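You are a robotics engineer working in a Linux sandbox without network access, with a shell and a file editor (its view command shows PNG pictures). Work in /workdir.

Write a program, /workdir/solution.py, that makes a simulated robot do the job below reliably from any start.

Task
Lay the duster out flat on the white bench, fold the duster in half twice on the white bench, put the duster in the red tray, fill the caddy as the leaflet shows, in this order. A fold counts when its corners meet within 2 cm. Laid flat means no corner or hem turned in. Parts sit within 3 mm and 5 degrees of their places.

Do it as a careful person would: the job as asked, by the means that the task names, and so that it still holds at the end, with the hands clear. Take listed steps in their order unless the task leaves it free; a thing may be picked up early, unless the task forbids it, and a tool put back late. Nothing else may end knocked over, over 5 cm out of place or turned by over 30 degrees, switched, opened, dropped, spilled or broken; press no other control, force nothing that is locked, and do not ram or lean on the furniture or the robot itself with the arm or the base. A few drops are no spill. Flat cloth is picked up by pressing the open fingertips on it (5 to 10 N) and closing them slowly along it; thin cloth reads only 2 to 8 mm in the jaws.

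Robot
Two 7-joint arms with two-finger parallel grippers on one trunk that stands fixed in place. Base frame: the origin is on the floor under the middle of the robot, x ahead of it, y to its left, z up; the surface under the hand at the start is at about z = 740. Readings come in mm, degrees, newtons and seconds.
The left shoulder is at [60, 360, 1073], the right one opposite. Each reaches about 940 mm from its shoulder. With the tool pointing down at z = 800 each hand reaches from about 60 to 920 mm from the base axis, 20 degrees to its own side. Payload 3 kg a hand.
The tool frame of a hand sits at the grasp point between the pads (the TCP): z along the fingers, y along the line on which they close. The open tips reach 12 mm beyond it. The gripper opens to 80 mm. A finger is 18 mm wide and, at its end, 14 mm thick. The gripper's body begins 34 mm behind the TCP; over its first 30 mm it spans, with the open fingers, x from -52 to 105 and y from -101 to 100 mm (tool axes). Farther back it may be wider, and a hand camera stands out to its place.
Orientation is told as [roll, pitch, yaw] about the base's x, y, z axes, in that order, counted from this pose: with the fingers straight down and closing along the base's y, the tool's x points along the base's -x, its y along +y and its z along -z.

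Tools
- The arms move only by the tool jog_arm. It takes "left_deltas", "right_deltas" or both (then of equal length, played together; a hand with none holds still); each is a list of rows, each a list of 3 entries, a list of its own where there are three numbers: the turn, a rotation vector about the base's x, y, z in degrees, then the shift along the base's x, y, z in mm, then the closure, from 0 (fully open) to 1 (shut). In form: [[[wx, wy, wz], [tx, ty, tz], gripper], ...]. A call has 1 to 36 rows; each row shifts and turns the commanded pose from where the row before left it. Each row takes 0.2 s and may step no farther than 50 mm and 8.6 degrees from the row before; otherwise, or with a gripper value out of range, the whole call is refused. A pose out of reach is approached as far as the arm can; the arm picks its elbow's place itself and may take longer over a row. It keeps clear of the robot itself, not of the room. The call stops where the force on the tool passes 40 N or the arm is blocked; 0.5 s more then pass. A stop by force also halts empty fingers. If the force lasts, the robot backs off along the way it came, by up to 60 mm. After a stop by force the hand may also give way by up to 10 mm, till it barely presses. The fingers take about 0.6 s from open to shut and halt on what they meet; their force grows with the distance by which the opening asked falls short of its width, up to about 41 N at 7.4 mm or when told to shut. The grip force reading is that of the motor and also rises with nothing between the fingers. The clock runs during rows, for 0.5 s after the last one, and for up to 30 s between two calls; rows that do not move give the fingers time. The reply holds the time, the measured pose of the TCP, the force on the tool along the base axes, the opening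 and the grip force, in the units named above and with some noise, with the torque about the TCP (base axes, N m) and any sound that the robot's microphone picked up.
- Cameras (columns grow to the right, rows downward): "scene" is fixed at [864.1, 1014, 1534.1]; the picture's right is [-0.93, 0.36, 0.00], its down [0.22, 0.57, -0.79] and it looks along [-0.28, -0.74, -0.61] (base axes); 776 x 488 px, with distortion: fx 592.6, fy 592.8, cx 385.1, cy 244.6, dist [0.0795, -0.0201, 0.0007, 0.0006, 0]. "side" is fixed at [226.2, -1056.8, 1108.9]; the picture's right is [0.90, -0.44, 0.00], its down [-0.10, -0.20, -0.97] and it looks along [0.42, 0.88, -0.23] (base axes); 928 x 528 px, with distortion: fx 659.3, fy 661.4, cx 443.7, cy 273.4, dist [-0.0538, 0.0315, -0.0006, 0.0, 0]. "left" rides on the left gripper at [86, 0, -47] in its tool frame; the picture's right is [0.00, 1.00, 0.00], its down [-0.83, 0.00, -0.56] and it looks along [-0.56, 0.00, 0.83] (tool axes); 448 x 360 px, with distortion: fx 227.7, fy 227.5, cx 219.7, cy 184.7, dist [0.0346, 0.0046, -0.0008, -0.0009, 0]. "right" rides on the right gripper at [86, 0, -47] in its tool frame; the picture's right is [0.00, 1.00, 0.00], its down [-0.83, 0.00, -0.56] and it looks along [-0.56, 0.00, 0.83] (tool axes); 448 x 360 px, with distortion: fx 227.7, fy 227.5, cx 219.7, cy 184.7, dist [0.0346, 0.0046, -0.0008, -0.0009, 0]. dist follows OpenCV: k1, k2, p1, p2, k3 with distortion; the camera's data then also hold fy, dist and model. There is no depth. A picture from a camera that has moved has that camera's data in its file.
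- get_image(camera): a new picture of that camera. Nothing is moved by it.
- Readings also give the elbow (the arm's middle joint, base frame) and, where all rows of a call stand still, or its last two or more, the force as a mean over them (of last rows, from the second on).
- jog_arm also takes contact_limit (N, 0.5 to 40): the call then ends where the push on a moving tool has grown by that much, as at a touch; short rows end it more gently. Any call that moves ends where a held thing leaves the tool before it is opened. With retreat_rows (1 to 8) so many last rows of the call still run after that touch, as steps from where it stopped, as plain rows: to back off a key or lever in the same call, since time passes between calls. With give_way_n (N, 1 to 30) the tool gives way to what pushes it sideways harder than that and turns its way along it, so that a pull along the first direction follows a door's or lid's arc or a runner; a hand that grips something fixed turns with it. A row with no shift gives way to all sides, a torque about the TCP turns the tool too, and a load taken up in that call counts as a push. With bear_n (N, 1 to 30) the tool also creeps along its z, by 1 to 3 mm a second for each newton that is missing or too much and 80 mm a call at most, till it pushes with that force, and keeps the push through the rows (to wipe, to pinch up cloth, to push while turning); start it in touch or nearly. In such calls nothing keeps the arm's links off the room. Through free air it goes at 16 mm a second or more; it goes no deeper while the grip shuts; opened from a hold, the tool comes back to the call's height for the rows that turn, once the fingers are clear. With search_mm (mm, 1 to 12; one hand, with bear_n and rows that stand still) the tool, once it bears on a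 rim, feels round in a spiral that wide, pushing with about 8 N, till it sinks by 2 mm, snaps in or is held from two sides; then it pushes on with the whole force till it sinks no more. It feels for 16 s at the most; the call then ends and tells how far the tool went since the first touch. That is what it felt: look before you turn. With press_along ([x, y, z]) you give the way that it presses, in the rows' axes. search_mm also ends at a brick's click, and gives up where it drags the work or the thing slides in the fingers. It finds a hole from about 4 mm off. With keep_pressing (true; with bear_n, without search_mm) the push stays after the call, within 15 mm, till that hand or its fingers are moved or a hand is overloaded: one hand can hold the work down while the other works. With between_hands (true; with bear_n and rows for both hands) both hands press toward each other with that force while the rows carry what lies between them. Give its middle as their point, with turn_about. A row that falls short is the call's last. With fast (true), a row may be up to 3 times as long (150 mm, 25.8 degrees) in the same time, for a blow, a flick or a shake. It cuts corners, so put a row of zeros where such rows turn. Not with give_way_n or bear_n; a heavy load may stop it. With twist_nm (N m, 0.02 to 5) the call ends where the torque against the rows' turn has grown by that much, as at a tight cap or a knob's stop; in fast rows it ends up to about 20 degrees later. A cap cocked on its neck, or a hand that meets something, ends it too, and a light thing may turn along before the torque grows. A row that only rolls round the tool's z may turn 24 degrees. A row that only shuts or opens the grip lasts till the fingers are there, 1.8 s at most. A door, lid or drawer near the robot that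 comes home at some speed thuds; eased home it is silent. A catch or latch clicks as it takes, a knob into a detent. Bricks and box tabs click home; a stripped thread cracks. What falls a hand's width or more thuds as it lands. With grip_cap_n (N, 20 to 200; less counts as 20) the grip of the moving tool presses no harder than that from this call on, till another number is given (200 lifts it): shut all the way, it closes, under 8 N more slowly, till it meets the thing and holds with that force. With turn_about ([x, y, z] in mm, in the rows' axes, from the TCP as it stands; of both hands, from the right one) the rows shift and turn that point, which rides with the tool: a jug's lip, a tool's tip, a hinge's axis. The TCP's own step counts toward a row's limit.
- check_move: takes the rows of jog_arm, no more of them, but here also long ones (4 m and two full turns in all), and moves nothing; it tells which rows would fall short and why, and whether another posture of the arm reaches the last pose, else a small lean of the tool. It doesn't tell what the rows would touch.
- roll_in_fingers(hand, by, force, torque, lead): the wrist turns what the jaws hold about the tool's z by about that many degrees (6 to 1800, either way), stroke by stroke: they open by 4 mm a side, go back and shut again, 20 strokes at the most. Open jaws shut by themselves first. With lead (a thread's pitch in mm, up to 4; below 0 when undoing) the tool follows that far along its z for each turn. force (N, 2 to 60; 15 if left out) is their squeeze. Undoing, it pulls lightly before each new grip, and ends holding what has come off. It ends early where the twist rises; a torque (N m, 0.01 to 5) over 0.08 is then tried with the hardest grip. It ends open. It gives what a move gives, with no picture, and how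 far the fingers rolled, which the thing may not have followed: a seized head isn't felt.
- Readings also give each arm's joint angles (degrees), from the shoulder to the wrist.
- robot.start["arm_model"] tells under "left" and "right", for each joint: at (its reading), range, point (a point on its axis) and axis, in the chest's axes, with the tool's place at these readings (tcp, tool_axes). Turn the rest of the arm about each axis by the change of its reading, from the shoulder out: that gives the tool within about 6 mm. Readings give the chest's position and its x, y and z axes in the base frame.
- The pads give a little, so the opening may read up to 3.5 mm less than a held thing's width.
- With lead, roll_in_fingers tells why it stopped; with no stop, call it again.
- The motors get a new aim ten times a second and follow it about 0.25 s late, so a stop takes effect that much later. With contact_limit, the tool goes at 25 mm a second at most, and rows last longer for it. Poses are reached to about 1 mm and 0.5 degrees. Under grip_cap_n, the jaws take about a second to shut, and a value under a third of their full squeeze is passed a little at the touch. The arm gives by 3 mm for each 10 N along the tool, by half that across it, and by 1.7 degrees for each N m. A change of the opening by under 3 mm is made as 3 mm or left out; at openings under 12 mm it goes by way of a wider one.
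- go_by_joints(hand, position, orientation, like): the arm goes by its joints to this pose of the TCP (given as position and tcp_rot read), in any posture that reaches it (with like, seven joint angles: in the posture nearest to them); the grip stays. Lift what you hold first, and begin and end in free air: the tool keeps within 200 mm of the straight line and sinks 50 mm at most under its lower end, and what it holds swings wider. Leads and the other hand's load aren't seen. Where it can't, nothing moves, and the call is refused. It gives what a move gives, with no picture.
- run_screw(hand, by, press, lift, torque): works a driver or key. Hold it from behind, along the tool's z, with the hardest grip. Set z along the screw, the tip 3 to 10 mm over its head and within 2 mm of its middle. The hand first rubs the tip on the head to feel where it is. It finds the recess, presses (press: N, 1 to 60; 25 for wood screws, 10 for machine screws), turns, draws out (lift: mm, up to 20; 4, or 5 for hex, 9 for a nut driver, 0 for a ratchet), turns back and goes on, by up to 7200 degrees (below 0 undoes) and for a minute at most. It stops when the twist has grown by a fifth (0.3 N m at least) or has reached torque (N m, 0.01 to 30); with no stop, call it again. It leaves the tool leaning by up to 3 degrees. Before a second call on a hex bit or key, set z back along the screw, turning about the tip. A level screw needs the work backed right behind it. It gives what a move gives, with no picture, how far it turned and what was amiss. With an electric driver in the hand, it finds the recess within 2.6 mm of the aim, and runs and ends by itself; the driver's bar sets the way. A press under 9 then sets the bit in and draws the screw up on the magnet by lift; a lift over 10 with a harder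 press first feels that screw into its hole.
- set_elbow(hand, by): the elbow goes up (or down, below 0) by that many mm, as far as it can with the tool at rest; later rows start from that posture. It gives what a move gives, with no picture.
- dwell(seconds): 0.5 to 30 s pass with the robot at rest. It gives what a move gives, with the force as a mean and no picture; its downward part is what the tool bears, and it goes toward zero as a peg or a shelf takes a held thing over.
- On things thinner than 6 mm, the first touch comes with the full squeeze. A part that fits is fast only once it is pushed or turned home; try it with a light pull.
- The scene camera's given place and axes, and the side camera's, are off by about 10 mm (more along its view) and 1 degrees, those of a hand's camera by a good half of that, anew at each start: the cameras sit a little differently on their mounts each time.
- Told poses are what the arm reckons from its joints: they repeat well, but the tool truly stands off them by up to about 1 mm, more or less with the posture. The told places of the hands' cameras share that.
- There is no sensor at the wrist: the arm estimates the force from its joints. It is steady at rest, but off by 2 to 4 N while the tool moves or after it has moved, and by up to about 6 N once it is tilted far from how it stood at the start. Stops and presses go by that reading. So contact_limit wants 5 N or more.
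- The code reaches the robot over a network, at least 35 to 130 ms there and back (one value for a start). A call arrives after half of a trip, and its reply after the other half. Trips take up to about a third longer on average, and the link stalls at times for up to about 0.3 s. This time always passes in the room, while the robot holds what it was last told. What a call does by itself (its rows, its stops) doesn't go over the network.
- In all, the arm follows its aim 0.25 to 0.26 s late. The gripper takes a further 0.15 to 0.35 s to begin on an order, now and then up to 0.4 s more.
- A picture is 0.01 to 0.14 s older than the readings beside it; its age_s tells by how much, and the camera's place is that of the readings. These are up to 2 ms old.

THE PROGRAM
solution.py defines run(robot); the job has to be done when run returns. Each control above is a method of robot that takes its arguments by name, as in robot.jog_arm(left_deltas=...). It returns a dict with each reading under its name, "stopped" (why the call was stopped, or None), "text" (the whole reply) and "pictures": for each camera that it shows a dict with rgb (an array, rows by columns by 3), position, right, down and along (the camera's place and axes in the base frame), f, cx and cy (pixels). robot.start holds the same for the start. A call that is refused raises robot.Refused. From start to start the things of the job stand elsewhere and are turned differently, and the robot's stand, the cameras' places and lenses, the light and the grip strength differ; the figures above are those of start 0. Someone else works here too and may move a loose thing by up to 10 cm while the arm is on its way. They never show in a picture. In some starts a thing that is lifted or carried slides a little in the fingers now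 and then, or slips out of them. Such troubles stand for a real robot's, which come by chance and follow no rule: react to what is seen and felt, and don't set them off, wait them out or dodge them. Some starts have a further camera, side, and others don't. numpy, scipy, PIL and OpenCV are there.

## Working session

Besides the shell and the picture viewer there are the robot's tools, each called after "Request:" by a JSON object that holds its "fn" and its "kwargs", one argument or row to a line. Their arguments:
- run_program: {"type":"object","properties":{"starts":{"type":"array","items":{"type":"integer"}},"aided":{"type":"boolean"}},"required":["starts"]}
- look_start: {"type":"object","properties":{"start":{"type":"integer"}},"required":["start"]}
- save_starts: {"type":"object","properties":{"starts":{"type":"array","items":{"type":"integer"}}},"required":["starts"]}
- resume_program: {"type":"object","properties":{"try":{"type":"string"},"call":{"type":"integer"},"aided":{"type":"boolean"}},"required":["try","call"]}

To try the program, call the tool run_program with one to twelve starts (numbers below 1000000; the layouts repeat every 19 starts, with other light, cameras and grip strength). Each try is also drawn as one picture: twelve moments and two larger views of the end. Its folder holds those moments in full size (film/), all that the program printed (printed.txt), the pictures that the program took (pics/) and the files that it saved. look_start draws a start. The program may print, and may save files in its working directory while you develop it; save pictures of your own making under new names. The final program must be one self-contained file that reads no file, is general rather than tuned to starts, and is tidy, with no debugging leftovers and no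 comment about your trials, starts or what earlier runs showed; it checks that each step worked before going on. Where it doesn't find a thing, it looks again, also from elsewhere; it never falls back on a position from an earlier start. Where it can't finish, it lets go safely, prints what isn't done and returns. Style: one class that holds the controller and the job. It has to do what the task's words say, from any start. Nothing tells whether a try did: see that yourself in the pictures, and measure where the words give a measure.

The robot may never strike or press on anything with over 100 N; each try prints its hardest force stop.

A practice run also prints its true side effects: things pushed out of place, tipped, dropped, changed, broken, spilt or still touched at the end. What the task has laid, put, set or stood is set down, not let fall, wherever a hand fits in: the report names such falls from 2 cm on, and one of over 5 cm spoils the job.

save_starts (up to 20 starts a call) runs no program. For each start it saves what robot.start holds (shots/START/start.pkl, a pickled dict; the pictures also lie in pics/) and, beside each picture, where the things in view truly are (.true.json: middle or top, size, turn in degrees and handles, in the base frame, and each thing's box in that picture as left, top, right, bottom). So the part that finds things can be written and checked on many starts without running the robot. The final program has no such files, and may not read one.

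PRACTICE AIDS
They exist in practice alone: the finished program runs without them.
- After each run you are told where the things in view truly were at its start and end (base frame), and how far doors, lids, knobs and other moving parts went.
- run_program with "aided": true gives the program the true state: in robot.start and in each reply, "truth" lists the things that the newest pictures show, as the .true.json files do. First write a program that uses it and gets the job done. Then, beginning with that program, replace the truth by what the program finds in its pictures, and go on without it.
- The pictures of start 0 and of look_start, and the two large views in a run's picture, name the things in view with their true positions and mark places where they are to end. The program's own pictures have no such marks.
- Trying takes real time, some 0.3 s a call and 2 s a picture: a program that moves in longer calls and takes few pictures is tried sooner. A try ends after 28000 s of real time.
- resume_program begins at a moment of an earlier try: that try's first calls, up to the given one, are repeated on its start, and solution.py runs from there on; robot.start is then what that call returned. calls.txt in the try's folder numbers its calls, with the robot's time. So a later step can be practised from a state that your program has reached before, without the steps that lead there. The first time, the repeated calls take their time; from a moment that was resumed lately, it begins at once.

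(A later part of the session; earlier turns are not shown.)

```bash
cd /workdir; cat src/a_head.py src/b_motion.py
```

```text
import math
from itertools import permutations, product, zip_longest

import cv2
import numpy as np
from scipy.optimize import least_squares
from scipy.spatial import cKDTree
from scipy.spatial.transform import Rotation

HANDS = ('left', 'right')
UP = np.array([0.0, 0.0, 1.0])
AHEAD = np.array([1.0, 0.0, 0.0])
ACROSS = np.array([0.0, 1.0, 0.0])
STILL = np.zeros(3)
FINGERS_DOWN = np.diag([-1.0, 1.0, -1.0])
SHOULDER = {'left': np.array([60.0, 360.0, 1073.0]), 'right': np.array([60.0, -360.0, 1073.0])}
MID_YAW = {'left': -45.0, 'right': 45.0}
CAMERA = np.array([86.0, 0.0, -47.0])
HAND_BOXES = [((-21, -102, -125), (21, 102, -34)), ((-53, -18, -110), (-21, 18, -46)),
              ((21, -17, -110), (110, 17, -49)), ((-70, -70, -230), (47, 70, -108))]
PADS = np.array([[-46.0, 43.5, 90.5], [46.0, 43.5, 90.5]])
CLEAR_ROWS = 245
BENCH = 740.0
TOUCH = BENCH + 14.0
BENCH_DEPTH = 680.0
BENCH_WIDTH = 1180.0
SIDE = 333.0
SIZES = [(SIDE, SIDE), (SIDE, 165.0), (165.0, 165.0)]
VIEWS = [(470.0, 2.0), (380.0, 5.0), (310.0, 9.0)]
ONE_LAYER = 2.78
TWO_LAYERS = 3.0
ARCS = [((0.1, 40), (0.3, 64), (0.6, 64), (0.86, 42), (0.97, 22), (1, 14)),
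        ((0.12, 55), (0.32, 102), (0.5, 116), (0.68, 102), (0.86, 58), (0.97, 26), (1, 14))]
FLOOR = 4.0
RIM = 34.0


def unit(v):
    v = np.asarray(v, float)
    return v / (np.linalg.norm(v, axis=-1, keepdims=True) + 1e-12)


def at(p, z):
    return np.array([p[0], p[1], z], float)


def gap(a, b):
    return math.hypot(a[0] - b[0], a[1] - b[1])


def heading(v):
    return math.degrees(math.atan2(v[1], v[0]))


def ray(degrees):
    return np.array([math.cos(math.radians(degrees)), math.sin(math.radians(degrees)), 0.0])


def wrap(degrees, period=360.0):
    return (degrees + period / 2) % period - period / 2


def spin(vector):
    return Rotation.from_rotvec(np.array(vector, float), degrees=True).as_matrix()


def facing(out, lean=0.0):
    """Fingers down, the camera on the side `out`, the hand leaning that way by `lean`."""
    return tipped(spin((heading(out) - 180) * UP) @ FINGERS_DOWN, at(out, 0), lean)


def tipped(turn, way, degrees):
    """The hand's turn with its body leaning toward `way`."""
    return spin(np.cross(UP, unit(way)) * degrees) @ turn


def posed(points, pose):
    """Points of a thing that stands on the bench at pose (x, y, yaw)."""
    return points @ spin(pose[2] * UP).T + at(pose, BENCH)


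def evenly(points, spacing):
    """Evenly spaced points, counter-clockwise, along a closed line in the plane."""
    if cv2.contourArea(points.astype(np.float32), True) < 0:
        points = points[::-1]
    closed = np.vstack([points, points[:1]])
    run = np.r_[0, np.cumsum(np.linalg.norm(np.diff(closed, axis=0), axis=1))]
    marks = np.arange(spacing / 2, run[-1], spacing)
    return np.column_stack([np.interp(marks, run, closed[:, 0]), np.interp(marks, run, closed[:, 1]), np.zeros(len(marks))])


def tiers(top, *stack):
    """A thing made of tiers (height reached, length, breadth or 0 if round, tone) with the tone of its top.

    A tone is brightness, redness and yellowness against the bench. The result holds points that span the
    thing's hull, points that cover its skin, and marks: place, normal, tone and the area that each stands for."""
    hull, skin, marks, floor = [], [], [], 0.0
    for height, length, breadth, tone in stack:
        half = np.array([length, breadth or length, 0]) / 2
        if breadth:
            rim = [half * (x, y, 0) for x, y in ((1, 1), (-1, 1), (-1, -1), (1, -1))]
            faces = [(half * (ray(a) + ray(a + 90) * s), ray(a), abs(half @ ray(a + 90)) * 2 / 3) for a in range(0, 360, 90) for s in (-0.6, 0, 0.6)]
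        else:
            rim = [half * ray(a) for a in range(0, 360, 15)]
            faces = [(half * ray(a), ray(a), length * math.pi / 12) for a in range(0, 360, 30)]
        hull += [p + z * UP for p in rim for z in (floor, height)]
        count = max(1, round((height - floor) / 16))
        around = np.vstack([evenly(np.array(rim)[:, :2], 7 + length / 20), rim if breadth else rim[:1]])
        skin += [around + z * UP for z in np.linspace(height, floor, count, endpoint=False)]
        for z in floor + (np.arange(count) + 0.5) * (height - floor) / count:
            marks += [np.r_[p + z * UP, normal, tone, width * (height - floor) / count] for p, normal, width in faces]
        floor = height
    if length > 100:
        spots = [STILL] + [(x, y, 0) for x in np.linspace(-0.92, 0.92, 7) for y in (-0.88, 0, 0.88)]
    else:
        spots = [STILL] + [ray(a) * 0.55 for a in range(0, 360, 60)]
    lid = [np.r_[half * p + floor * UP, UP, top, 4 * half[0] * half[1] / len(spots)] for p in spots]
    skin += [around * share + floor * UP for share in ((0.25, 0.5, 0.75) if length > 100 else (0.4,))]
    return {'hull': np.array(hull), 'skin': np.vstack(skin), 'marks': np.array(lid + marks), 'height': floor,
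            'round': not stack[0][2], 'girth': stack[0][1], 'neck': length, 'hold': floor - (7 if stack[0][1] - length > 10 else 11)}


def stance(thing, tip=STILL, seated=False):
    """The thing turned by `tip` and set on the bench or in its pocket, ringed by marks that must not look like it."""
    turn = spin(tip)
    hull, marks = thing['hull'] @ turn.T, thing['marks'].copy()
    origin = -at((hull.max(0) + hull.min(0)) / 2, hull[:, 2].min() - FLOOR * seated)
    hull += origin
    marks[:, :3], marks[:, 3:6] = marks[:, :3] @ turn.T + origin, marks[:, 3:6] @ turn.T
    lit = np.maximum(marks[:, 5], 0) - thing['marks'][:, 5]
    marks[:, 6] += 0.5 * lit
    marks[:, 7:9] *= 1 + 0.3 * lit[:, None]
    marks = marks[marks[:, 2] >= RIM * seated]
    colour = np.hypot(marks[:, 7], marks[:, 8])
    tone = marks[np.argmax(colour + 0.1 * (marks[:, 5] > 0.7)), 6:9]
    outline = cv2.convexHull(hull[:, :2].astype(np.float32))[:, 0]
    outline = evenly(outline, cv2.arcLength(outline, True) / 20)
    outward = np.cross(unit(np.roll(outline, -1, 0) - np.roll(outline, 1, 0)), UP)
    ring = [np.r_[at(p + out * 9, hull[:, 2].max()), out, tone, -1] for p, out in zip(outline, outward)]
    upright = not np.any(tip)
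    key = marks[np.hypot(marks[:, 0], marks[:, 1]) < 25]
    return dict(thing, hull=hull, skin=thing['skin'] @ turn.T + origin, marks=np.vstack([marks] + ring * (not seated)),
                key=key[::1 + len(key) // 14], turn=turn, origin=origin, upright=upright,
                yaws=[0] if upright and thing['round'] else range(0, 180 if upright else 360, 15))


def leaflet():
    """The leaflet's leaning face about the orange disc in its plan view, with points that fill its bulk."""
    dark, paper, orange = (-1.3, 0, 0), (-0.05, 0.01, 0.02), (-0.6, 0.25, 0.22)
    spots = [(0, 35, orange), (-10, 35, orange), (10, 35, orange), (-214, 60, orange), (-57, 35, (-1.0, 0.22, 0.11)), (-228, 85, (-1.0, -0.08, -0.2))]
    spots += [(u, z, dark) for u, z in ((-75, 58), (-30, 58), (35, 58), (75, 58), (-75, 20), (75, 20), (-40, 99), (43, 99), (-160, 33))]
    spots += [(u, z, paper) for u, z in ((-95, 25), (-95, 90), (94, 25), (94, 90), (-40, 7), (50, 7), (-270, 15), (-125, 100))]
    marks = np.array([np.r_[u, 0.54 * z, z, 0, -0.88, 0.47, tone, 1] for u, z, tone in spots])
    face = [(u, 0.54 * z, z) for u in np.linspace(-312, 108, 22) for z in np.linspace(0, 265, 16)]
    prop = [(u, y, z) for u in (-312, 108) for y in np.linspace(0, 193, 9) for z in np.linspace(0, 265, 9) if y > 0.54 * z]
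    return {'marks': marks, 'key': marks[:1], 'skin': np.array(face + prop), 'yaws': range(-120, -59, 5)}


REST = {'left': (np.array([420.0, 230.0, 1080.0]), facing(ACROSS)), 'right': (np.array([430.0, -450.0, 1080.0]), facing(-ACROSS))}
TRAY = stance(tiers((-0.5, 0.31, 0.16), (24, 243, 243, (-0.9, 0.33, 0.17))))
TRAY_WALLS = TRAY['skin'][np.abs(TRAY['skin'][:, :2]).max(1) > 115]
CADDY = stance(tiers((-0.95, 0, -0.015), (34, 210, 128, (-1.5, 0, 0))))
LEAFLET = leaflet()
PARTS = {
    'loupe': tiers((-0.22, -0.048, -0.065), (40, 29, 0, (-0.55, 0, 0)), (58, 30, 0, (-1.25, 0, 0))),
    'can': tiers((-0.9, 0, 0), (64, 34, 0, (-1.05, -0.14, 0.04)), (76, 34, 0, (-0.9, -0.06, 0.02)),
                 (88, 34, 0, (-1.15, -0.16, 0.04)), (108, 30, 0, (-1.3, 0, 0))),
    'tube': tiers((0.2, 0, 0.01), (65, 26, 0, (-0.38, 0, 0.01)), (82, 26, 0, (-0.75, 0, 0)), (102, 27, 0, (-0.32, 0, 0.01))),
    'bottle': tiers((0.19, 0, 0.01), (82, 40, 0, (-0.9, -0.06, -0.16)), (105, 22, 0, (-0.4, 0, 0))),
    'pot': tiers((-0.24, 0.24, 0.24), (20, 44, 0, (-0.9, 0.2, 0.18)), (38, 44, 0, (-0.82, 0.1, 0.1)), (60, 45, 0, (-0.72, 0.26, 0.24))),
    'block': tiers((-0.68, 0.27, 0.15), (65, 44, 20, (-1.1, 0.24, 0.125))),
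    'brush': tiers((-0.2, 0.08, 0.19), (66, 30, 16, (-0.72, 0.075, 0.23)), (82, 27, 10, (-0.75, 0.09, 0.24))),
}
POCKETS = {'loupe': (79.2, 34), 'can': (27.5, 34), 'tube': (-22.5, 34), 'bottle': (-76, 34),
           'brush': (70, -34), 'pot': (0, -33.5), 'block': (-70, -34)}
UPRIGHT = {name: stance(part) for name, part in PARTS.items()}
LYING = {name: [stance(part, tip) for tip in [(0, 90, 0), (90, 0, 0)][:2 - part['round']]] for name, part in PARTS.items()}
SEATED = {name: stance(part, seated=True) for name, part in PARTS.items()}


class GiveUp(Exception):
    pass


class Job:
    def __init__(self, robot):
        self.robot = robot
        self.now = robot.start
        self.closure = {h: 0.0 if self.width(h) > 70 else 1 - self.width(h) / 80 for h in HANDS}
        self.mount = {h: np.zeros(6) for h in HANDS}
        self.things = {}
        self.misses = dict.fromkeys(PARTS, 0)
        self.near_edge = self.right_edge = self.zone = self.parking = self.tray_home = self.view = None
        self.last_hold, self.open_side, self.widest, self.moves_left = None, None, 0.0, 120
        self.draws = self.stale = self.fumbles = self.bite = 0
        self.luck = np.random.default_rng(0)

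    def note(self, *words):
        pass


    # ---------------------------------------------------------------- motion

    def place(self, hand):
        return np.array(self.now[hand + '_position'], float)

    def turn(self, hand):
        return Rotation.from_euler('xyz', self.now[hand + '_tcp_rot'], degrees=True).as_matrix() @ FINGERS_DOWN

    def width(self, hand):
        return float(self.now[hand + '_grip_width'])

    def load(self, hand):
        return float(self.now[hand + '_wrist_force'][2])

    def holds(self, hand):
        return self.closure[hand] > 0.99 and self.width(hand) > 0.8

    @staticmethod
    def split(hand, place, turn):
        """Tilt and yaw of a pose, the yaw counted so that the wrist never winds past its ends."""
        axis = np.cross(-UP, turn[:, 2])
        tilt = unit(axis) * math.degrees(math.atan2(np.linalg.norm(axis), -turn[2, 2]))
        middle = heading(place - SHOULDER[hand]) + MID_YAW[hand]
        return tilt, middle + wrap(heading(-(spin(-tilt) @ turn)[:, 0]) - middle)

    def wound(self, hand, place, turn):
        """How many degrees the wrist stands from the middle of its range at this pose."""
        return abs(self.split(hand, place, turn)[1] - heading(place - SHOULDER[hand]) - MID_YAW[hand])

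    def rows(self, ways, step, swing=8.3, brisk=False):
        """Rows along straight legs through (place, turn, closure) marks; None keeps a value. Brisk rows are twice as long where high up."""
        ways = {h: w if isinstance(w, list) else [w] for h, w in ways.items()}
        last = {h: (self.place(h), self.turn(h), self.closure[h]) for h in ways}
        rows = {h: [] for h in ways}
        for marks in zip_longest(*ways.values(), fillvalue=()):
            legs, count = {}, 0
            for hand, mark in zip(ways, marks):
                start = last[hand]
                end = tuple(s if m is None else m for m, s in zip(mark + (None,) * 3, start))
                (tilt0, yaw0), (tilt1, yaw1) = self.split(hand, *start[:2]), self.split(hand, *end[:2])
                legs[hand] = (start, end, tilt0, yaw0, tilt1, yaw1)
                angle = math.hypot(np.linalg.norm(tilt1 - tilt0) + 0.3 * abs(yaw1 - yaw0), yaw1 - yaw0)
                size = max(np.linalg.norm(end[0] - start[0]) / step, angle / swing, abs(end[2] - start[2]))
                count = max(count, math.ceil(size / (1 + (brisk and min(start[0][2], end[0][2]) > 870)) - 0.004))
            for hand, (start, end, tilt0, yaw0, tilt1, yaw1) in legs.items():
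                before = start[1]
                for share in np.linspace(0, 1, count + 1)[1:]:
                    turn = spin(tilt0 + (tilt1 - tilt0) * share) @ spin((yaw0 + (yaw1 - yaw0) * share) * UP) @ FINGERS_DOWN
                    rows[hand].append([Rotation.from_matrix(turn @ before.T).as_rotvec(degrees=True).tolist(),
                                       ((end[0] - start[0]) / count).tolist(),
                                       float(start[2] + (end[2] - start[2]) * share)])
                    before = turn
                last[hand] = end
        return rows, last

    def jog(self, rows, **options):
        """Plays rows; tells whether they ran to their end."""
        for first in range(0, len(next(iter(rows.values()))), 36):
            part = {h: r[first:first + 36] for h, r in rows.items()}
            self.now = self.robot.jog_arm(**{h + '_deltas': r for h, r in part.items()}, **options)
            for hand, played in part.items():
                self.closure[hand] = played[-1][2]
            if self.now['stopped']:
                self.note('STOP', self.now['stopped'][:90], self.place(hand).round(), self.now[hand + '_wrist_force'])
                return False
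        return True

    def move(self, ways, step=45.0, rest=0, **options):
        """Moves the hands together through their marks; tells whether they all arrived."""
        rows, goal = self.rows(ways, step, brisk='fast' in options)
        for hand in rows:
            rows[hand] += [[[0, 0, 0], [0, 0, 0], float(goal[hand][2])]] * rest
        if not self.jog(rows, **options):
            return False
        arrived = all(np.linalg.norm(self.place(h) - goal[h][0]) < 9 and
                      Rotation.from_matrix(self.turn(h) @ goal[h][1].T).magnitude() < 0.06 for h in rows)
        self.note(*(() if arrived else ('SHORT', {h: (self.place(h).round().tolist(), goal[h][0].round().tolist()) for h in rows}, [t[t.find('row'):][:150] for t in self.now['text'].split('\n') if 'out of reach' in t])))
        return arrived

    def reachable(self, ways):
        rows = self.rows(ways, 300.0, 50.0)[0]
        try:
            text = self.robot.check_move(**{h + '_deltas': r[:36] for h, r in rows.items()})['text']
        except self.robot.Refused:
            return False
        self.note(*(('NOREACH', text[:170]) if 'fall short' in text else ()))
        return 'fall short' not in text

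    def shift(self, steps, **options):
        return self.move({h: (self.place(h) + s,) for h, s in steps.items()}, **options)

    def jaws(self, widths, count=1, **options):
        return self.jog({h: [[[0, 0, 0], [0, 0, 0], 1 - w / 80]] * count for h, w in widths.items()}, **options)

    def risen(self, hand, level):
        """The mark over the hand at this level or higher; on the way up, an arm that is folded tight opens a little."""
        place = self.place(hand)
        out = at(place - 207 * self.turn(hand)[:, 2] - SHOULDER[hand], 0)
        return (place if place[2] > level - 3 else at(place, level) + unit(out) * max(0.0, 278 - np.linalg.norm(out)),)

    def unwind(self, hand):
        """Brings an arm whose elbow or wrist has wandered off back to its plain posture, at its resting place."""
        joints = self.now[hand + '_joint angles']
        if max(abs(joints[2]), abs(joints[4])) < 50 and joints[3] < 172:
            return
        place, turn = REST[hand]
        self.note(hand, 'joints', np.round(joints).tolist())
        side = 1 if hand == 'right' else -1
        bearing, yaw = heading(place - SHOULDER[hand]), self.split(hand, place, turn)[1]
        self.move({hand: self.risen(hand, 1080)})
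        try:
            self.now = self.robot.go_by_joints(hand=hand, position=place.tolist(),
                                               orientation=Rotation.from_matrix(turn @ FINGERS_DOWN).as_euler('xyz', degrees=True).tolist(),
                                               like=[side * bearing, -20, 0, 135, 0, 65, side * (bearing - yaw)])
        except self.robot.Refused:
            self.move({hand: REST[hand]})
        self.note(hand, 'unwound', np.round(self.now[hand + '_joint angles']).tolist())

    def skins(self, *left_out):
        return np.vstack([posed(thing['skin'], pose) for name, (thing, pose) in self.things.items() if name not in left_out])

    @staticmethod
    def clearance(place, turn, opening, points, fingers=1.0):
        """The least distance between a hand at this pose and these points or the bench; the fingers' is weighted."""
        jaw = opening / 2
        boxes = HAND_BOXES + [((-9, -jaw - 15, -12), (9, jaw + 15, 12)), ((-11, -jaw - 25, -34), (11, jaw + 25, -12))]
        local = (points - place) @ turn
        local = local[np.abs(local).max(1) < 300]
        least = min(weight * np.linalg.norm(np.maximum(0, np.maximum(low - local, local - high)), axis=1).min(initial=100)
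                    for (low, high), weight in zip(boxes, (1, 1, 1, 1, fingers, fingers)))
        return min(least, min(place[2] + np.minimum(low * turn[2], high * turn[2]).sum() for low, high in HAND_BOXES) - BENCH + 10)

    @staticmethod
    def in_range(hand, place, turn):
        return 260 < np.linalg.norm((place - 207 * turn[:, 2] - SHOULDER[hand])[:2]) < 786
```

```bash
cd /workdir; cat src/c_see.py src/d_survey.py
```

```text
    # ---------------------------------------------------------------- cameras

    def picture(self, camera):
        shot = self.robot.get_image(camera=camera)['pictures'][camera]
        view = {'camera': camera, 'rgb': np.asarray(shot['rgb']), 'place': np.array(shot['position'], float),
                'axes': np.column_stack([shot['right'], shot['down'], shot['along']]),
                'focal': np.array([shot['f'], shot.get('fy', shot['f'])]), 'centre': np.array([shot['cx'], shot['cy']]),
                'dist': np.array(shot.get('dist', np.zeros(5)), float)}
        return self.toned(view)

    def toned(self, view):
        """Adds each pixel's tone against the bench, whose shading is fitted as a smooth field."""
        soft = cv2.GaussianBlur(view['rgb'].astype(np.float32), (0, 0), 0.7) + 4
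        rows, columns = np.indices(soft.shape[:2])
        x, y = columns / soft.shape[1] - 0.5, rows / soft.shape[0] - 0.5
        terms = np.stack([np.ones_like(x), x, y, x * x, x * y, y * y], -1)
        u, v = columns[:CLEAR_ROWS:6, ::6].ravel(), rows[:CLEAR_ROWS:6, ::6].ravel()
        ground, light, basis = self.on_level(view, np.column_stack([u, v]), BENCH), np.log(soft[v, u]), terms[v, u]
        grey = np.ptp(light, axis=1) < 0.3
        likely = grey & (ground[:, 0] > 250) & (ground[:, 0] < 950) & (np.abs(ground[:, 1]) < 620)
        likely = likely if likely.sum() > 50 else np.ones_like(grey)
        keep = likely & (light.mean(1) > np.percentile(light[likely].mean(1), 75) - 0.25)
        for _ in range(3):
            field = np.linalg.solve(basis[keep].T @ basis[keep] + np.diag([1e-6] + [0.3] * 5), basis[keep].T @ light[keep])
            keep = likely & (np.abs(light - basis @ field).max(1) < 0.15)
        red, green, blue = np.moveaxis(soft / np.exp(terms @ field), -1, 0)
        total = red + green + blue
        tones = np.stack([np.log(total / 3), (red - green) / total, ((red + green) / 2 - blue) / total], -1)
        return dict(view, soft=soft, tones=tones.astype(np.float32))

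    def lens(self, view, mount=None):
        """The camera's place and axes, corrected by what is known of its mount."""
        mount = self.mount[view['camera']] if mount is None else mount
        return view['place'] + view['axes'] @ mount[:3], view['axes'] @ spin(mount[3:])

    def project(self, view, points, mount=None):
        place, axes = self.lens(view, mount)
        local = (np.asarray(points, float) - place) @ axes
        depth = np.maximum(local[..., 2], 1e-3)
        x, y = np.clip(local[..., 0] / depth, -3, 3), np.clip(local[..., 1] / depth, -3, 3)
        k1, k2, p1, p2, k3 = view['dist']
        r2 = np.minimum(x * x + y * y, 2.5)
        radial = 1 + r2 * (k1 + r2 * (k2 + r2 * k3))
        return np.stack([x * radial + 2 * p1 * x * y + p2 * (r2 + 2 * x * x),
                         y * radial + p1 * (r2 + 2 * y * y) + 2 * p2 * x * y], -1) * view['focal'] + view['centre']

    def on_level(self, view, pixels, z):
        """Where the lines of sight through these pixels meet the level z."""
        (fx, fy), (cx, cy) = view['focal'], view['centre']
        flat = cv2.undistortPoints(np.asarray(pixels, float).reshape(-1, 1, 2), np.array([[fx, 0, cx], [0, fy, cy], [0, 0, 1]]), view['dist'])
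        place, axes = self.lens(view)
        lines = np.column_stack([flat[:, 0], np.ones(len(flat))]) @ axes.T
        return place + lines * ((z - place[2]) / np.minimum(lines[:, 2], -1e-3))[:, None]

    def tones_at(self, view, points):
        """The tones seen at these points, and which of them lie in the picture clear of the fingers."""
        u, v = np.moveaxis(np.rint(self.project(view, points)).astype(int), -1, 0)
        seen = (u >= 0) & (u < view['rgb'].shape[1]) & (v >= 0) & (v < CLEAR_ROWS)
        return view['tones'][v * seen, u * seen], seen

    @staticmethod
    def aim(target, out, distance, slant=0.0):
        """The hand pose whose camera sees `target` clear of the fingers, from `slant` degrees toward `out`."""
        turn = facing(out, slant - 24)
        toward = spin(slant * np.cross(UP, unit(at(out, 0)))) @ UP
        return target + toward * distance - turn @ CAMERA, turn

    # ---------------------------------------------------------------- finding things

    @staticmethod
    def yellow(view):
        """For each pixel, the share of it that is duster."""
        red, green, blue = np.moveaxis(cv2.GaussianBlur(view['rgb'].astype(np.float32), (0, 0), 0.8), -1, 0)
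        chroma = np.minimum(red, green) - blue
        sure = (chroma > 0.17 * (red + green + blue) + 6) & (green > 0.68 * red) & (green < 1.15 * red)
        sure = cv2.erode(sure.astype(np.uint8), np.ones((3, 3), np.uint8)).astype(np.float32)
        weight = cv2.blur(sure, (9, 9))
        level = cv2.blur(chroma * sure, (9, 9)) / np.maximum(weight, 1e-4)
        return np.where(weight > 0.02, np.maximum(np.clip(chroma / np.maximum(level, 1), 0, 1), sure), 0).astype(np.float32)

    @staticmethod
    def red(view):
        return view['tones'][..., 1] * 2.5

    def patch(self, view, colour, height):
        """The outline of the largest patch of a colour on the bench, counter-clockwise with a point every 2 mm."""
        fine = cv2.resize(colour(view), None, fx=3, fy=3, interpolation=cv2.INTER_CUBIC)
        best, most, (low, high) = None, 7000.0, self.bench_area(0)
        for contour in cv2.findContours((fine > 0.5).astype(np.uint8), cv2.RETR_EXTERNAL, cv2.CHAIN_APPROX_NONE)[0]:
            if len(contour) > 200:
                points = self.on_level(view, (contour[:, 0] - 1.0) / 3, BENCH + height)[:, :2]
                size = cv2.contourArea(points.astype(np.float32))
                if size > most and np.all((low < points.mean(0)) & (points.mean(0) < high)):
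                    best, most = points, size
        return None if best is None else evenly(np.mean([np.roll(best, k, 0) for k in range(-3, 4)], 0), 2.0)

    def likeness(self, views, marks, poses):
        """How well the marks match the pictures at each of these poses, from 0 to 1."""
        cos, sin = np.cos(np.radians(poses[:, 2:])), np.sin(np.radians(poses[:, 2:]))
        points, normals = (np.stack([cos * m[:, 0] - sin * m[:, 1], sin * m[:, 0] + cos * m[:, 1], 0 * cos + m[:, 2]], -1) for m in (marks, marks[:, 3:]))
        points += np.column_stack([poses[:, :2], np.full(len(poses), BENCH)])[:, None]
        colour = np.hypot(marks[:, 7], marks[:, 8])
        spread = np.column_stack([0.07 + 0.28 * np.abs(marks[:, 6]) + colour, 0.016 + 0.27 * np.abs(marks[:, 7:9])])
        weight = np.maximum(marks[:, 9], 0) * (1 + 30 * colour)
        total, cover = 0.0, 0.15 * len(views)
        for view in views:
            tones, seen = self.tones_at(view, points)
            match = np.exp(-0.5 * (((tones - marks[:, 6:9]) / spread) ** 2).sum(-1)) * seen
            front = (normals * unit(self.lens(view)[0] - points)).sum(-1)
            own = weight * np.maximum(front - 0.15, 0)
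            ring = (marks[:, 9] < 0) & (front < 0.15)
            share = (own * seen).sum(1) / (own.sum(1) + 1e-9)
            total = total + (own * match).sum(1) / (own.sum(1) + 1e-9) - 0.8 * share * (ring * match).sum(1) / (ring.sum(1) + 1e-9)
            cover = cover + share
        return total / cover

    def search(self, views, thing, low, high, step, taken=None):
        """The best pose of a thing in a region, away from the points `taken`, with its likeness."""
        cells = np.stack(np.meshgrid(np.arange(low[0], high[0], step), np.arange(low[1], high[1], step), [thing['yaws'][len(thing['yaws']) // 2]]), -1).reshape(-1, 3)
        if taken is not None:
            cells = cells[cKDTree(taken[:, :2]).query(cells[:, :2], distance_upper_bound=20)[0] > 16]
        if not len(cells):
            return np.r_[low[:2], 0], 0.0
        cells = cells[np.argsort(-self.likeness(views, thing['key'], cells))[:250 if step < 10 else 700]]
        poses = np.array([(x, y, yaw) for x, y, _ in cells for yaw in thing['yaws']], float)
        turning = len(thing['yaws']) > 1
        moves = np.array([(x, y, yaw) for x in (-step, 0, step) for y in (-step, 0, step) for yaw in ((-12, 0, 12) if turning else (0,))])
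        for scale in (0.5, 0.3, 0.15):
            poses = (poses[np.argsort(-self.likeness(views, thing['marks'], poses))[:6], None] + moves * scale).reshape(-1, 3)
        scores = self.likeness(views, thing['marks'], poses)
        return poses[np.argmax(scores)], scores.max()

    def edges(self, view, thing, pose, reach):
        """Points on the thing's rim as seen, their outward directions, and the brightness steps found next to them."""
        hull = thing['hull']
        pixels = self.project(view, posed(hull, pose))
        ring = cv2.convexHull(pixels.astype(np.float32), returnPoints=False)[:, 0]
        points, normals = [], []
        for a, b in zip(ring, np.roll(ring, -1)):
            step = pixels[b] - pixels[a]
            count = int(np.clip(np.linalg.norm(step) / 3, 1, 60))
            trim = 0.06 if count > 4 else 0.0
            points += [hull[a] + (hull[b] - hull[a]) * (trim + (1 - 2 * trim) * (k + 0.5) / count) for k in range(count)]
            normals += [unit([step[1], -step[0]])] * count
        points, normals = np.array(points), np.array(normals)
        spots = self.project(view, posed(points, pose))
        offsets = np.arange(-reach - 1, reach + 1.1, 0.5)
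        probes = (spots[:, None] + normals[:, None] * offsets[:, None]).astype(np.float32)
        colours = cv2.remap(view['soft'], probes[..., 0], probes[..., 1], cv2.INTER_LINEAR)
        slope = (colours[:, 4:] - colours[:, :-4]).sum(2)
        marks = thing['marks'][thing['marks'][:, 9] > 0]
        if marks[0, 6] > 0:
            slope *= np.where(points[:, 2] > thing['height'] - 1, -1, 1)[:, None] if thing['upright'] else 1
        peak = np.clip(np.argmax(slope * np.exp(-(offsets[2:-2] / reach) ** 2 / 2), 1), 1, slope.shape[1] - 2)
        before, top, after = (slope[np.arange(len(peak)), peak + k] for k in (-1, 0, 1))
        shift = offsets[2 + peak] + 0.25 * np.clip((after - before) / np.maximum(2 * top - before - after, 1e-3), -2, 2)
        keep = (top > 22) & (spots > 3).all(1) & (spots[:, 0] < view['rgb'].shape[1] - 4) & (spots[:, 1] < CLEAR_ROWS + 8)
        return points[keep], normals[keep], (spots + normals * shift[:, None])[keep]

    @staticmethod
    def pads(views):
        """The middles of the two open finger pads, which are dark in all of a hand's pictures."""
        light = np.max([view['soft'][CLEAR_ROWS - 15:].sum(2) for view in views], 0)
        dark = cv2.morphologyEx((light < 0.45 * np.median(light)).astype(np.uint8), cv2.MORPH_OPEN, np.ones((5, 5), np.uint8))
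        _, _, stats, middles = cv2.connectedComponentsWithStats(dark)
        largest = 1 + np.argsort(-stats[1:, cv2.CC_STAT_AREA])[:2]
        return sorted((middles[largest] + (0, CLEAR_ROWS - 15)).tolist())

    def settle(self, views, thing, pose, reaches=(5, 3, 2), hand=None):
        """Fits the thing's rim to the pictures, and a hand's camera mount with it; also tells each view's agreement."""
        values = np.r_[pose, 0.0, self.mount[hand] if hand else []]
        pads = self.pads(views) if hand else []
        for reach in reaches:
            found = [self.edges(view, thing, values[:3], reach) for view in views]

            def misfits(x):
                return [((self.project(view, posed(points, x), x[4:] if hand else None) - steps) * normals).sum(1) + x[3]
                        for view, (points, normals, steps) in zip(views, found)]

            def misfit(x):
                own = [] if len(pads) < 2 else [self.project(views[0], views[0]['place'] + PADS @ views[0]['axes'].T, x[4:]) - pads] * 30
                return np.concatenate(misfits(x) + [np.ravel(own) / 4, (x[:3] - pose) * 0.01, x[3:4] * 2, x[4:] * np.array([0.04] * 3 + [0.5] * 3)[:len(x) - 4]])

            values = least_squares(misfit, values, loss='cauchy', f_scale=reach / 5).x
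            if hand:
                self.mount[hand] = values[4:]
        return values[:3], np.array([np.mean(np.abs(m) < 0.8) if len(m) > 8 else np.nan for m in misfits(values)])

    def label_side(self, views, pose):
        """The caddy's pose, turned about as when last seen or, at first, so that its dark empty pockets lie where they should."""
        if 'caddy' in self.things:
            return pose + (0, 0, 180 * (abs(wrap(pose[2] - self.things['caddy'][1][2])) > 90))
        rims = np.array([at(POCKETS[name], RIM) + ray(a) * PARTS[name]['girth'] * 0.42
                         for name in PARTS if PARTS[name]['round'] for a in range(0, 360, 20)])

        def lightness(candidate):
            return np.mean(np.concatenate([tones[seen, 0] for tones, seen in (self.tones_at(v, posed(rims, candidate)) for v in views)]))

        return min((pose, pose + [0, 0, 180]), key=lightness)

    def bench_edge(self, views, start, way):
        """How far the bench's top reaches from `start` along `way`."""
        runs = np.arange(0.0, 500.0, 4.0)
        points = at(start, BENCH) + runs[:, None, None] * way + np.linspace(-110, 110, 12)[:, None] * np.cross(UP, way)
        dark, count = 0, 0
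        for view in views:
            tones, seen = self.tones_at(view, points)
            dark = dark + (seen & (tones[..., 0] < -0.4) & (np.abs(tones[..., 2]) < 0.06) & (tones[..., 1] < 0.06)).sum(1)
            count = count + seen.sum(1)
        ends = np.flatnonzero((dark > 0.55 * count) | (count == 0))
        return runs[ends[0] if len(ends) else -1] - 10


    # ---------------------------------------------------------------- the survey

    def look(self, **aims):
        """Takes each named hand to its (target, side, distance, slant) and returns the hands' pictures in turn."""
        self.move({h: [self.risen(h, 980), self.aim(at(spot, BENCH), ray(out), distance, slant) + (0.0,)]
                   for h, (spot, out, distance, slant) in aims.items()}, rest=1)
        return [self.picture(h) for h in aims]

    def bench_area(self, margin):
        """The lowest and highest x and y on the bench, less a margin; generous while its edges aren't known."""
        if self.right_edge is None:
            return (300, -650), (960, 650)
        low = np.array([self.near_edge, self.right_edge])
        return low + margin, low + (BENCH_DEPTH - margin, BENCH_WIDTH - margin)

    def hunt_caddy(self, views):
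        """The caddy's rough pose, from these pictures or from further ones."""
        latest = views
        for spot in ((520, 300), (620, 100), (620, 480), (450, 480), (450, 50), None):
            pose, score = self.search(latest, CADDY, *self.bench_area(60), 16)
            self.note('hunt', pose.round(), round(score, 2))
            if score > 0.38:
                return pose
            if spot is not None:
                latest = [self.look(left=(spot, out, 520, 10))[0] for out in (180, 120)]
                views += latest
        raise GiveUp('the caddy was not found')

    def part_stations(self):
        x = self.near_edge + 150
        return [((x, 140), 130, 400, 15), ((x, 440), 200, 400, 15), ((x + 70, 280), 180, 500, 0)]

    def caddy_stations(self, caddy):
        return [(caddy, 260, 340, 10), (caddy - 80 * AHEAD, 90, 390, 20), (caddy, 10, 370, 0)]

    def fit_caddy(self, views, pose, hand=None):
        pose = self.search(views, CADDY, pose - 40, pose + 41, 10)[0]
        pose, agreement = self.settle(views, CADDY, pose, (12, 6, 3, 2), hand)
        self.things['caddy'] = CADDY, self.label_side(views, pose)
        self.note('caddy', pose.round(1), agreement.round(2), self.mount['left'].round(1))

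    def survey(self):
        """Finds everything on the bench and works out how the hands' cameras truly sit."""
        self.move({h: self.risen(h, 1100) for h in HANDS})
        left, _ = self.look(left=((520, 280), 180, 500, 0), right=((540, -330), 180, 500, 0))
        tray, right = self.see_tray((540, -330), 500.0)
        left, right = [left], [right]

        def look_on(*stations):
            for pair in zip(*stations):
                for views, view in zip((left, right), self.look(**dict(zip(HANDS, pair)))):
                    views.append(view)

        self.near_edge = tray[0] - self.bench_edge(right, tray, -AHEAD)
        look_on(self.part_stations(), [(tray - 170 * ACROSS, 180, 420, 0), (tray + 210 * ACROSS, 180, 440, 0)])
        self.right_edge = tray[1] - self.bench_edge(right, tray, -ACROSS)
        caddy = self.hunt_caddy(left)
        look_on(self.caddy_stations(caddy), [(tray, 180, 300, 0), (tray + 40 * ACROSS, 330, 400, 5), (tray, 270, 330, 10)])
        self.fit_caddy(left, caddy, 'left')
        tray, agreement = self.settle(right, TRAY, tray, (12, 6, 3, 2), 'right')
        self.things['tray'] = TRAY, tray
        self.near_edge = tray[0] - self.bench_edge(right, tray, -AHEAD)
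        self.right_edge = tray[1] - self.bench_edge(right, tray, -ACROSS)
        self.note('tray', tray.round(1), agreement.round(2), self.mount['right'].round(1), 'edges', round(self.near_edge), round(self.right_edge))
        pose, score = self.search(left, LEAFLET, (self.near_edge + 300, -150), (self.near_edge + BENCH_DEPTH, 600), 8)
        if score > 0.3:
            self.things['leaflet'] = LEAFLET, pose
        heap = self.patch(right[2], self.yellow, 2.0)
        heap = self.see_duster(np.array([self.near_edge + 250, 0, 0])) if heap is None else heap
        self.find_parts(left, list(PARTS), heap)
        return heap

    def blanked(self, view, heap):
        """The picture with the heaped duster painted over, since its colour is near the brush's."""
        bulk = np.vstack([heap[::8] + BENCH * UP, heap[::8] * 0.8 + heap.mean(0) * 0.2 + (BENCH + 55) * UP])
        cover = cv2.convexHull(self.project(view, bulk).astype(np.int32))
        return dict(view, tones=cv2.fillConvexPoly(view['tones'].copy(), cover, (0, 0, 0)))

    def find_parts(self, views, names, heap=None):
        """Finds these parts, the clearest first; one that is faint or may have fallen is looked at from close by."""
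        for name in names:
            self.things.pop(name, None)

        def best(name, pictures):
            if name == 'brush' and heap is not None:
                pictures = [self.blanked(view, heap) for view in pictures]
            low, high = self.bench_area(8)
            return max(((thing,) + self.search(pictures, thing, low + (0, 300), high - (150, 0), 6, self.skins())
                        for thing in [UPRIGHT[name]] + LYING[name] * (self.misses[name] > 0)), key=lambda find: find[2])

        found = {name: best(name, views) for name in names}
        for name in sorted(names, key=lambda n: -found[n][2]):
            thing, pose, score = found[name]
            if np.linalg.norm(self.skins()[:, :2] - pose[:2], axis=1).min() < 14:
                thing, pose, score = best(name, views)
            seen = views
            for spot in [pose] + [(self.near_edge + x, y) for x, y in ((150, 140), (150, 440), (200, -100))]:
                if score > 0.3 and (seen is not views or not self.misses[name]):
                    break
                seen = [self.look(left=(spot, out, 330, 22))[0] for out in (150, 260)]
                thing, pose, score = best(name, seen)
            self.note('part', name, thing['upright'], pose.round(), round(found[name][2], 2), round(score, 2), self.probe(name, pose))
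            if score > 0.25:
                self.things[name] = thing, self.settle(seen, thing, pose)[0]

    # ---------------------------------------------------------------- the tray

    def see_tray(self, near=None, distance=400.0):
        """Looks down on the tray, from elsewhere too if it isn't at `near`; returns its pose and the picture."""
        near = self.things['tray'][1] if near is None else near
        others = [(560, -330), (820, -450), (560, -50), (450, -480)]
        for tries in range(8):
            view = self.look(right=(near, 180, distance, np.clip((near[0] - 620) / 9, 0, 36)))[0]
            outline = self.patch(view, self.red, TRAY['height'])
            if outline is None:
                near, distance = others[tries % len(others)], 500.0
                continue
            near, sides, yaw = cv2.minAreaRect(outline[:, :2].astype(np.float32))
            self.note('see_tray', np.round(near), np.round(sides), round(yaw))
            if np.abs(np.subtract(sides, TRAY['girth'])).max() < 28:
                pose = self.settle([view], TRAY, np.r_[near, wrap(yaw, 90)], (8, 4, 2))[0]
                self.things['tray'] = TRAY, pose
                self.note('tray', pose.round(1), self.probe('tray', pose))
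                return pose, view
            distance = 500.0
        raise GiveUp('the red tray was not found')

    def slide_tray(self, goal):
        """Takes the tray by its rim, away from the duster, and slides it to `goal`, in stages if no one hold reaches."""
        for _ in range(6):
            tray, view = self.see_tray()
            if gap(tray, goal) < 16:
                return
            holds, duster = [], self.patch(view, self.yellow, 14.0)
            for side in range(0, 360, 90):
                outward = ray(tray[2] + side)
                place = at(tray, BENCH + 23) + outward * 121
                turn = facing(self.out_for('right', place, outward))
                for share in np.arange(1, 0.2, -0.1):
                    travel = at(goal[:2] - tray[:2], 0) * share
                    if all(300 < gap(p, SHOULDER['right']) < 778 for p in (place, place + travel)):
                        crowded = 0 if duster is None else max(0.0, self.depth_in(duster, place) + 30) / 12
                        holds.append((share + 0.2 * abs(unit(travel) @ outward) - crowded, place, turn, travel))
                        break
            for _, place, turn, travel in sorted(holds, key=lambda hold: -hold[0]):
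                down = [(at(place, 900), turn, 0.72), (at(place, BENCH + 46),)]
                along = [(place + travel + UP,)]
                if not self.reachable({'right': down + along}):
                    continue
                if self.move({'right': down}) and self.move({'right': (place,)}, 6, contact_limit=8):
                    self.jaws({'right': 0})
                    if 1.5 < self.width('right') < 9:
                        self.tray_home = tray if self.tray_home is None else self.tray_home
                        self.move({'right': along}, 30)
                        self.things['tray'] = TRAY, tray + at(self.place('right') - place, 0)
                    self.jaws({'right': 20})
                self.shift({'right': 60 * UP})
                break
        raise GiveUp('the tray could not be slid to its place')
```

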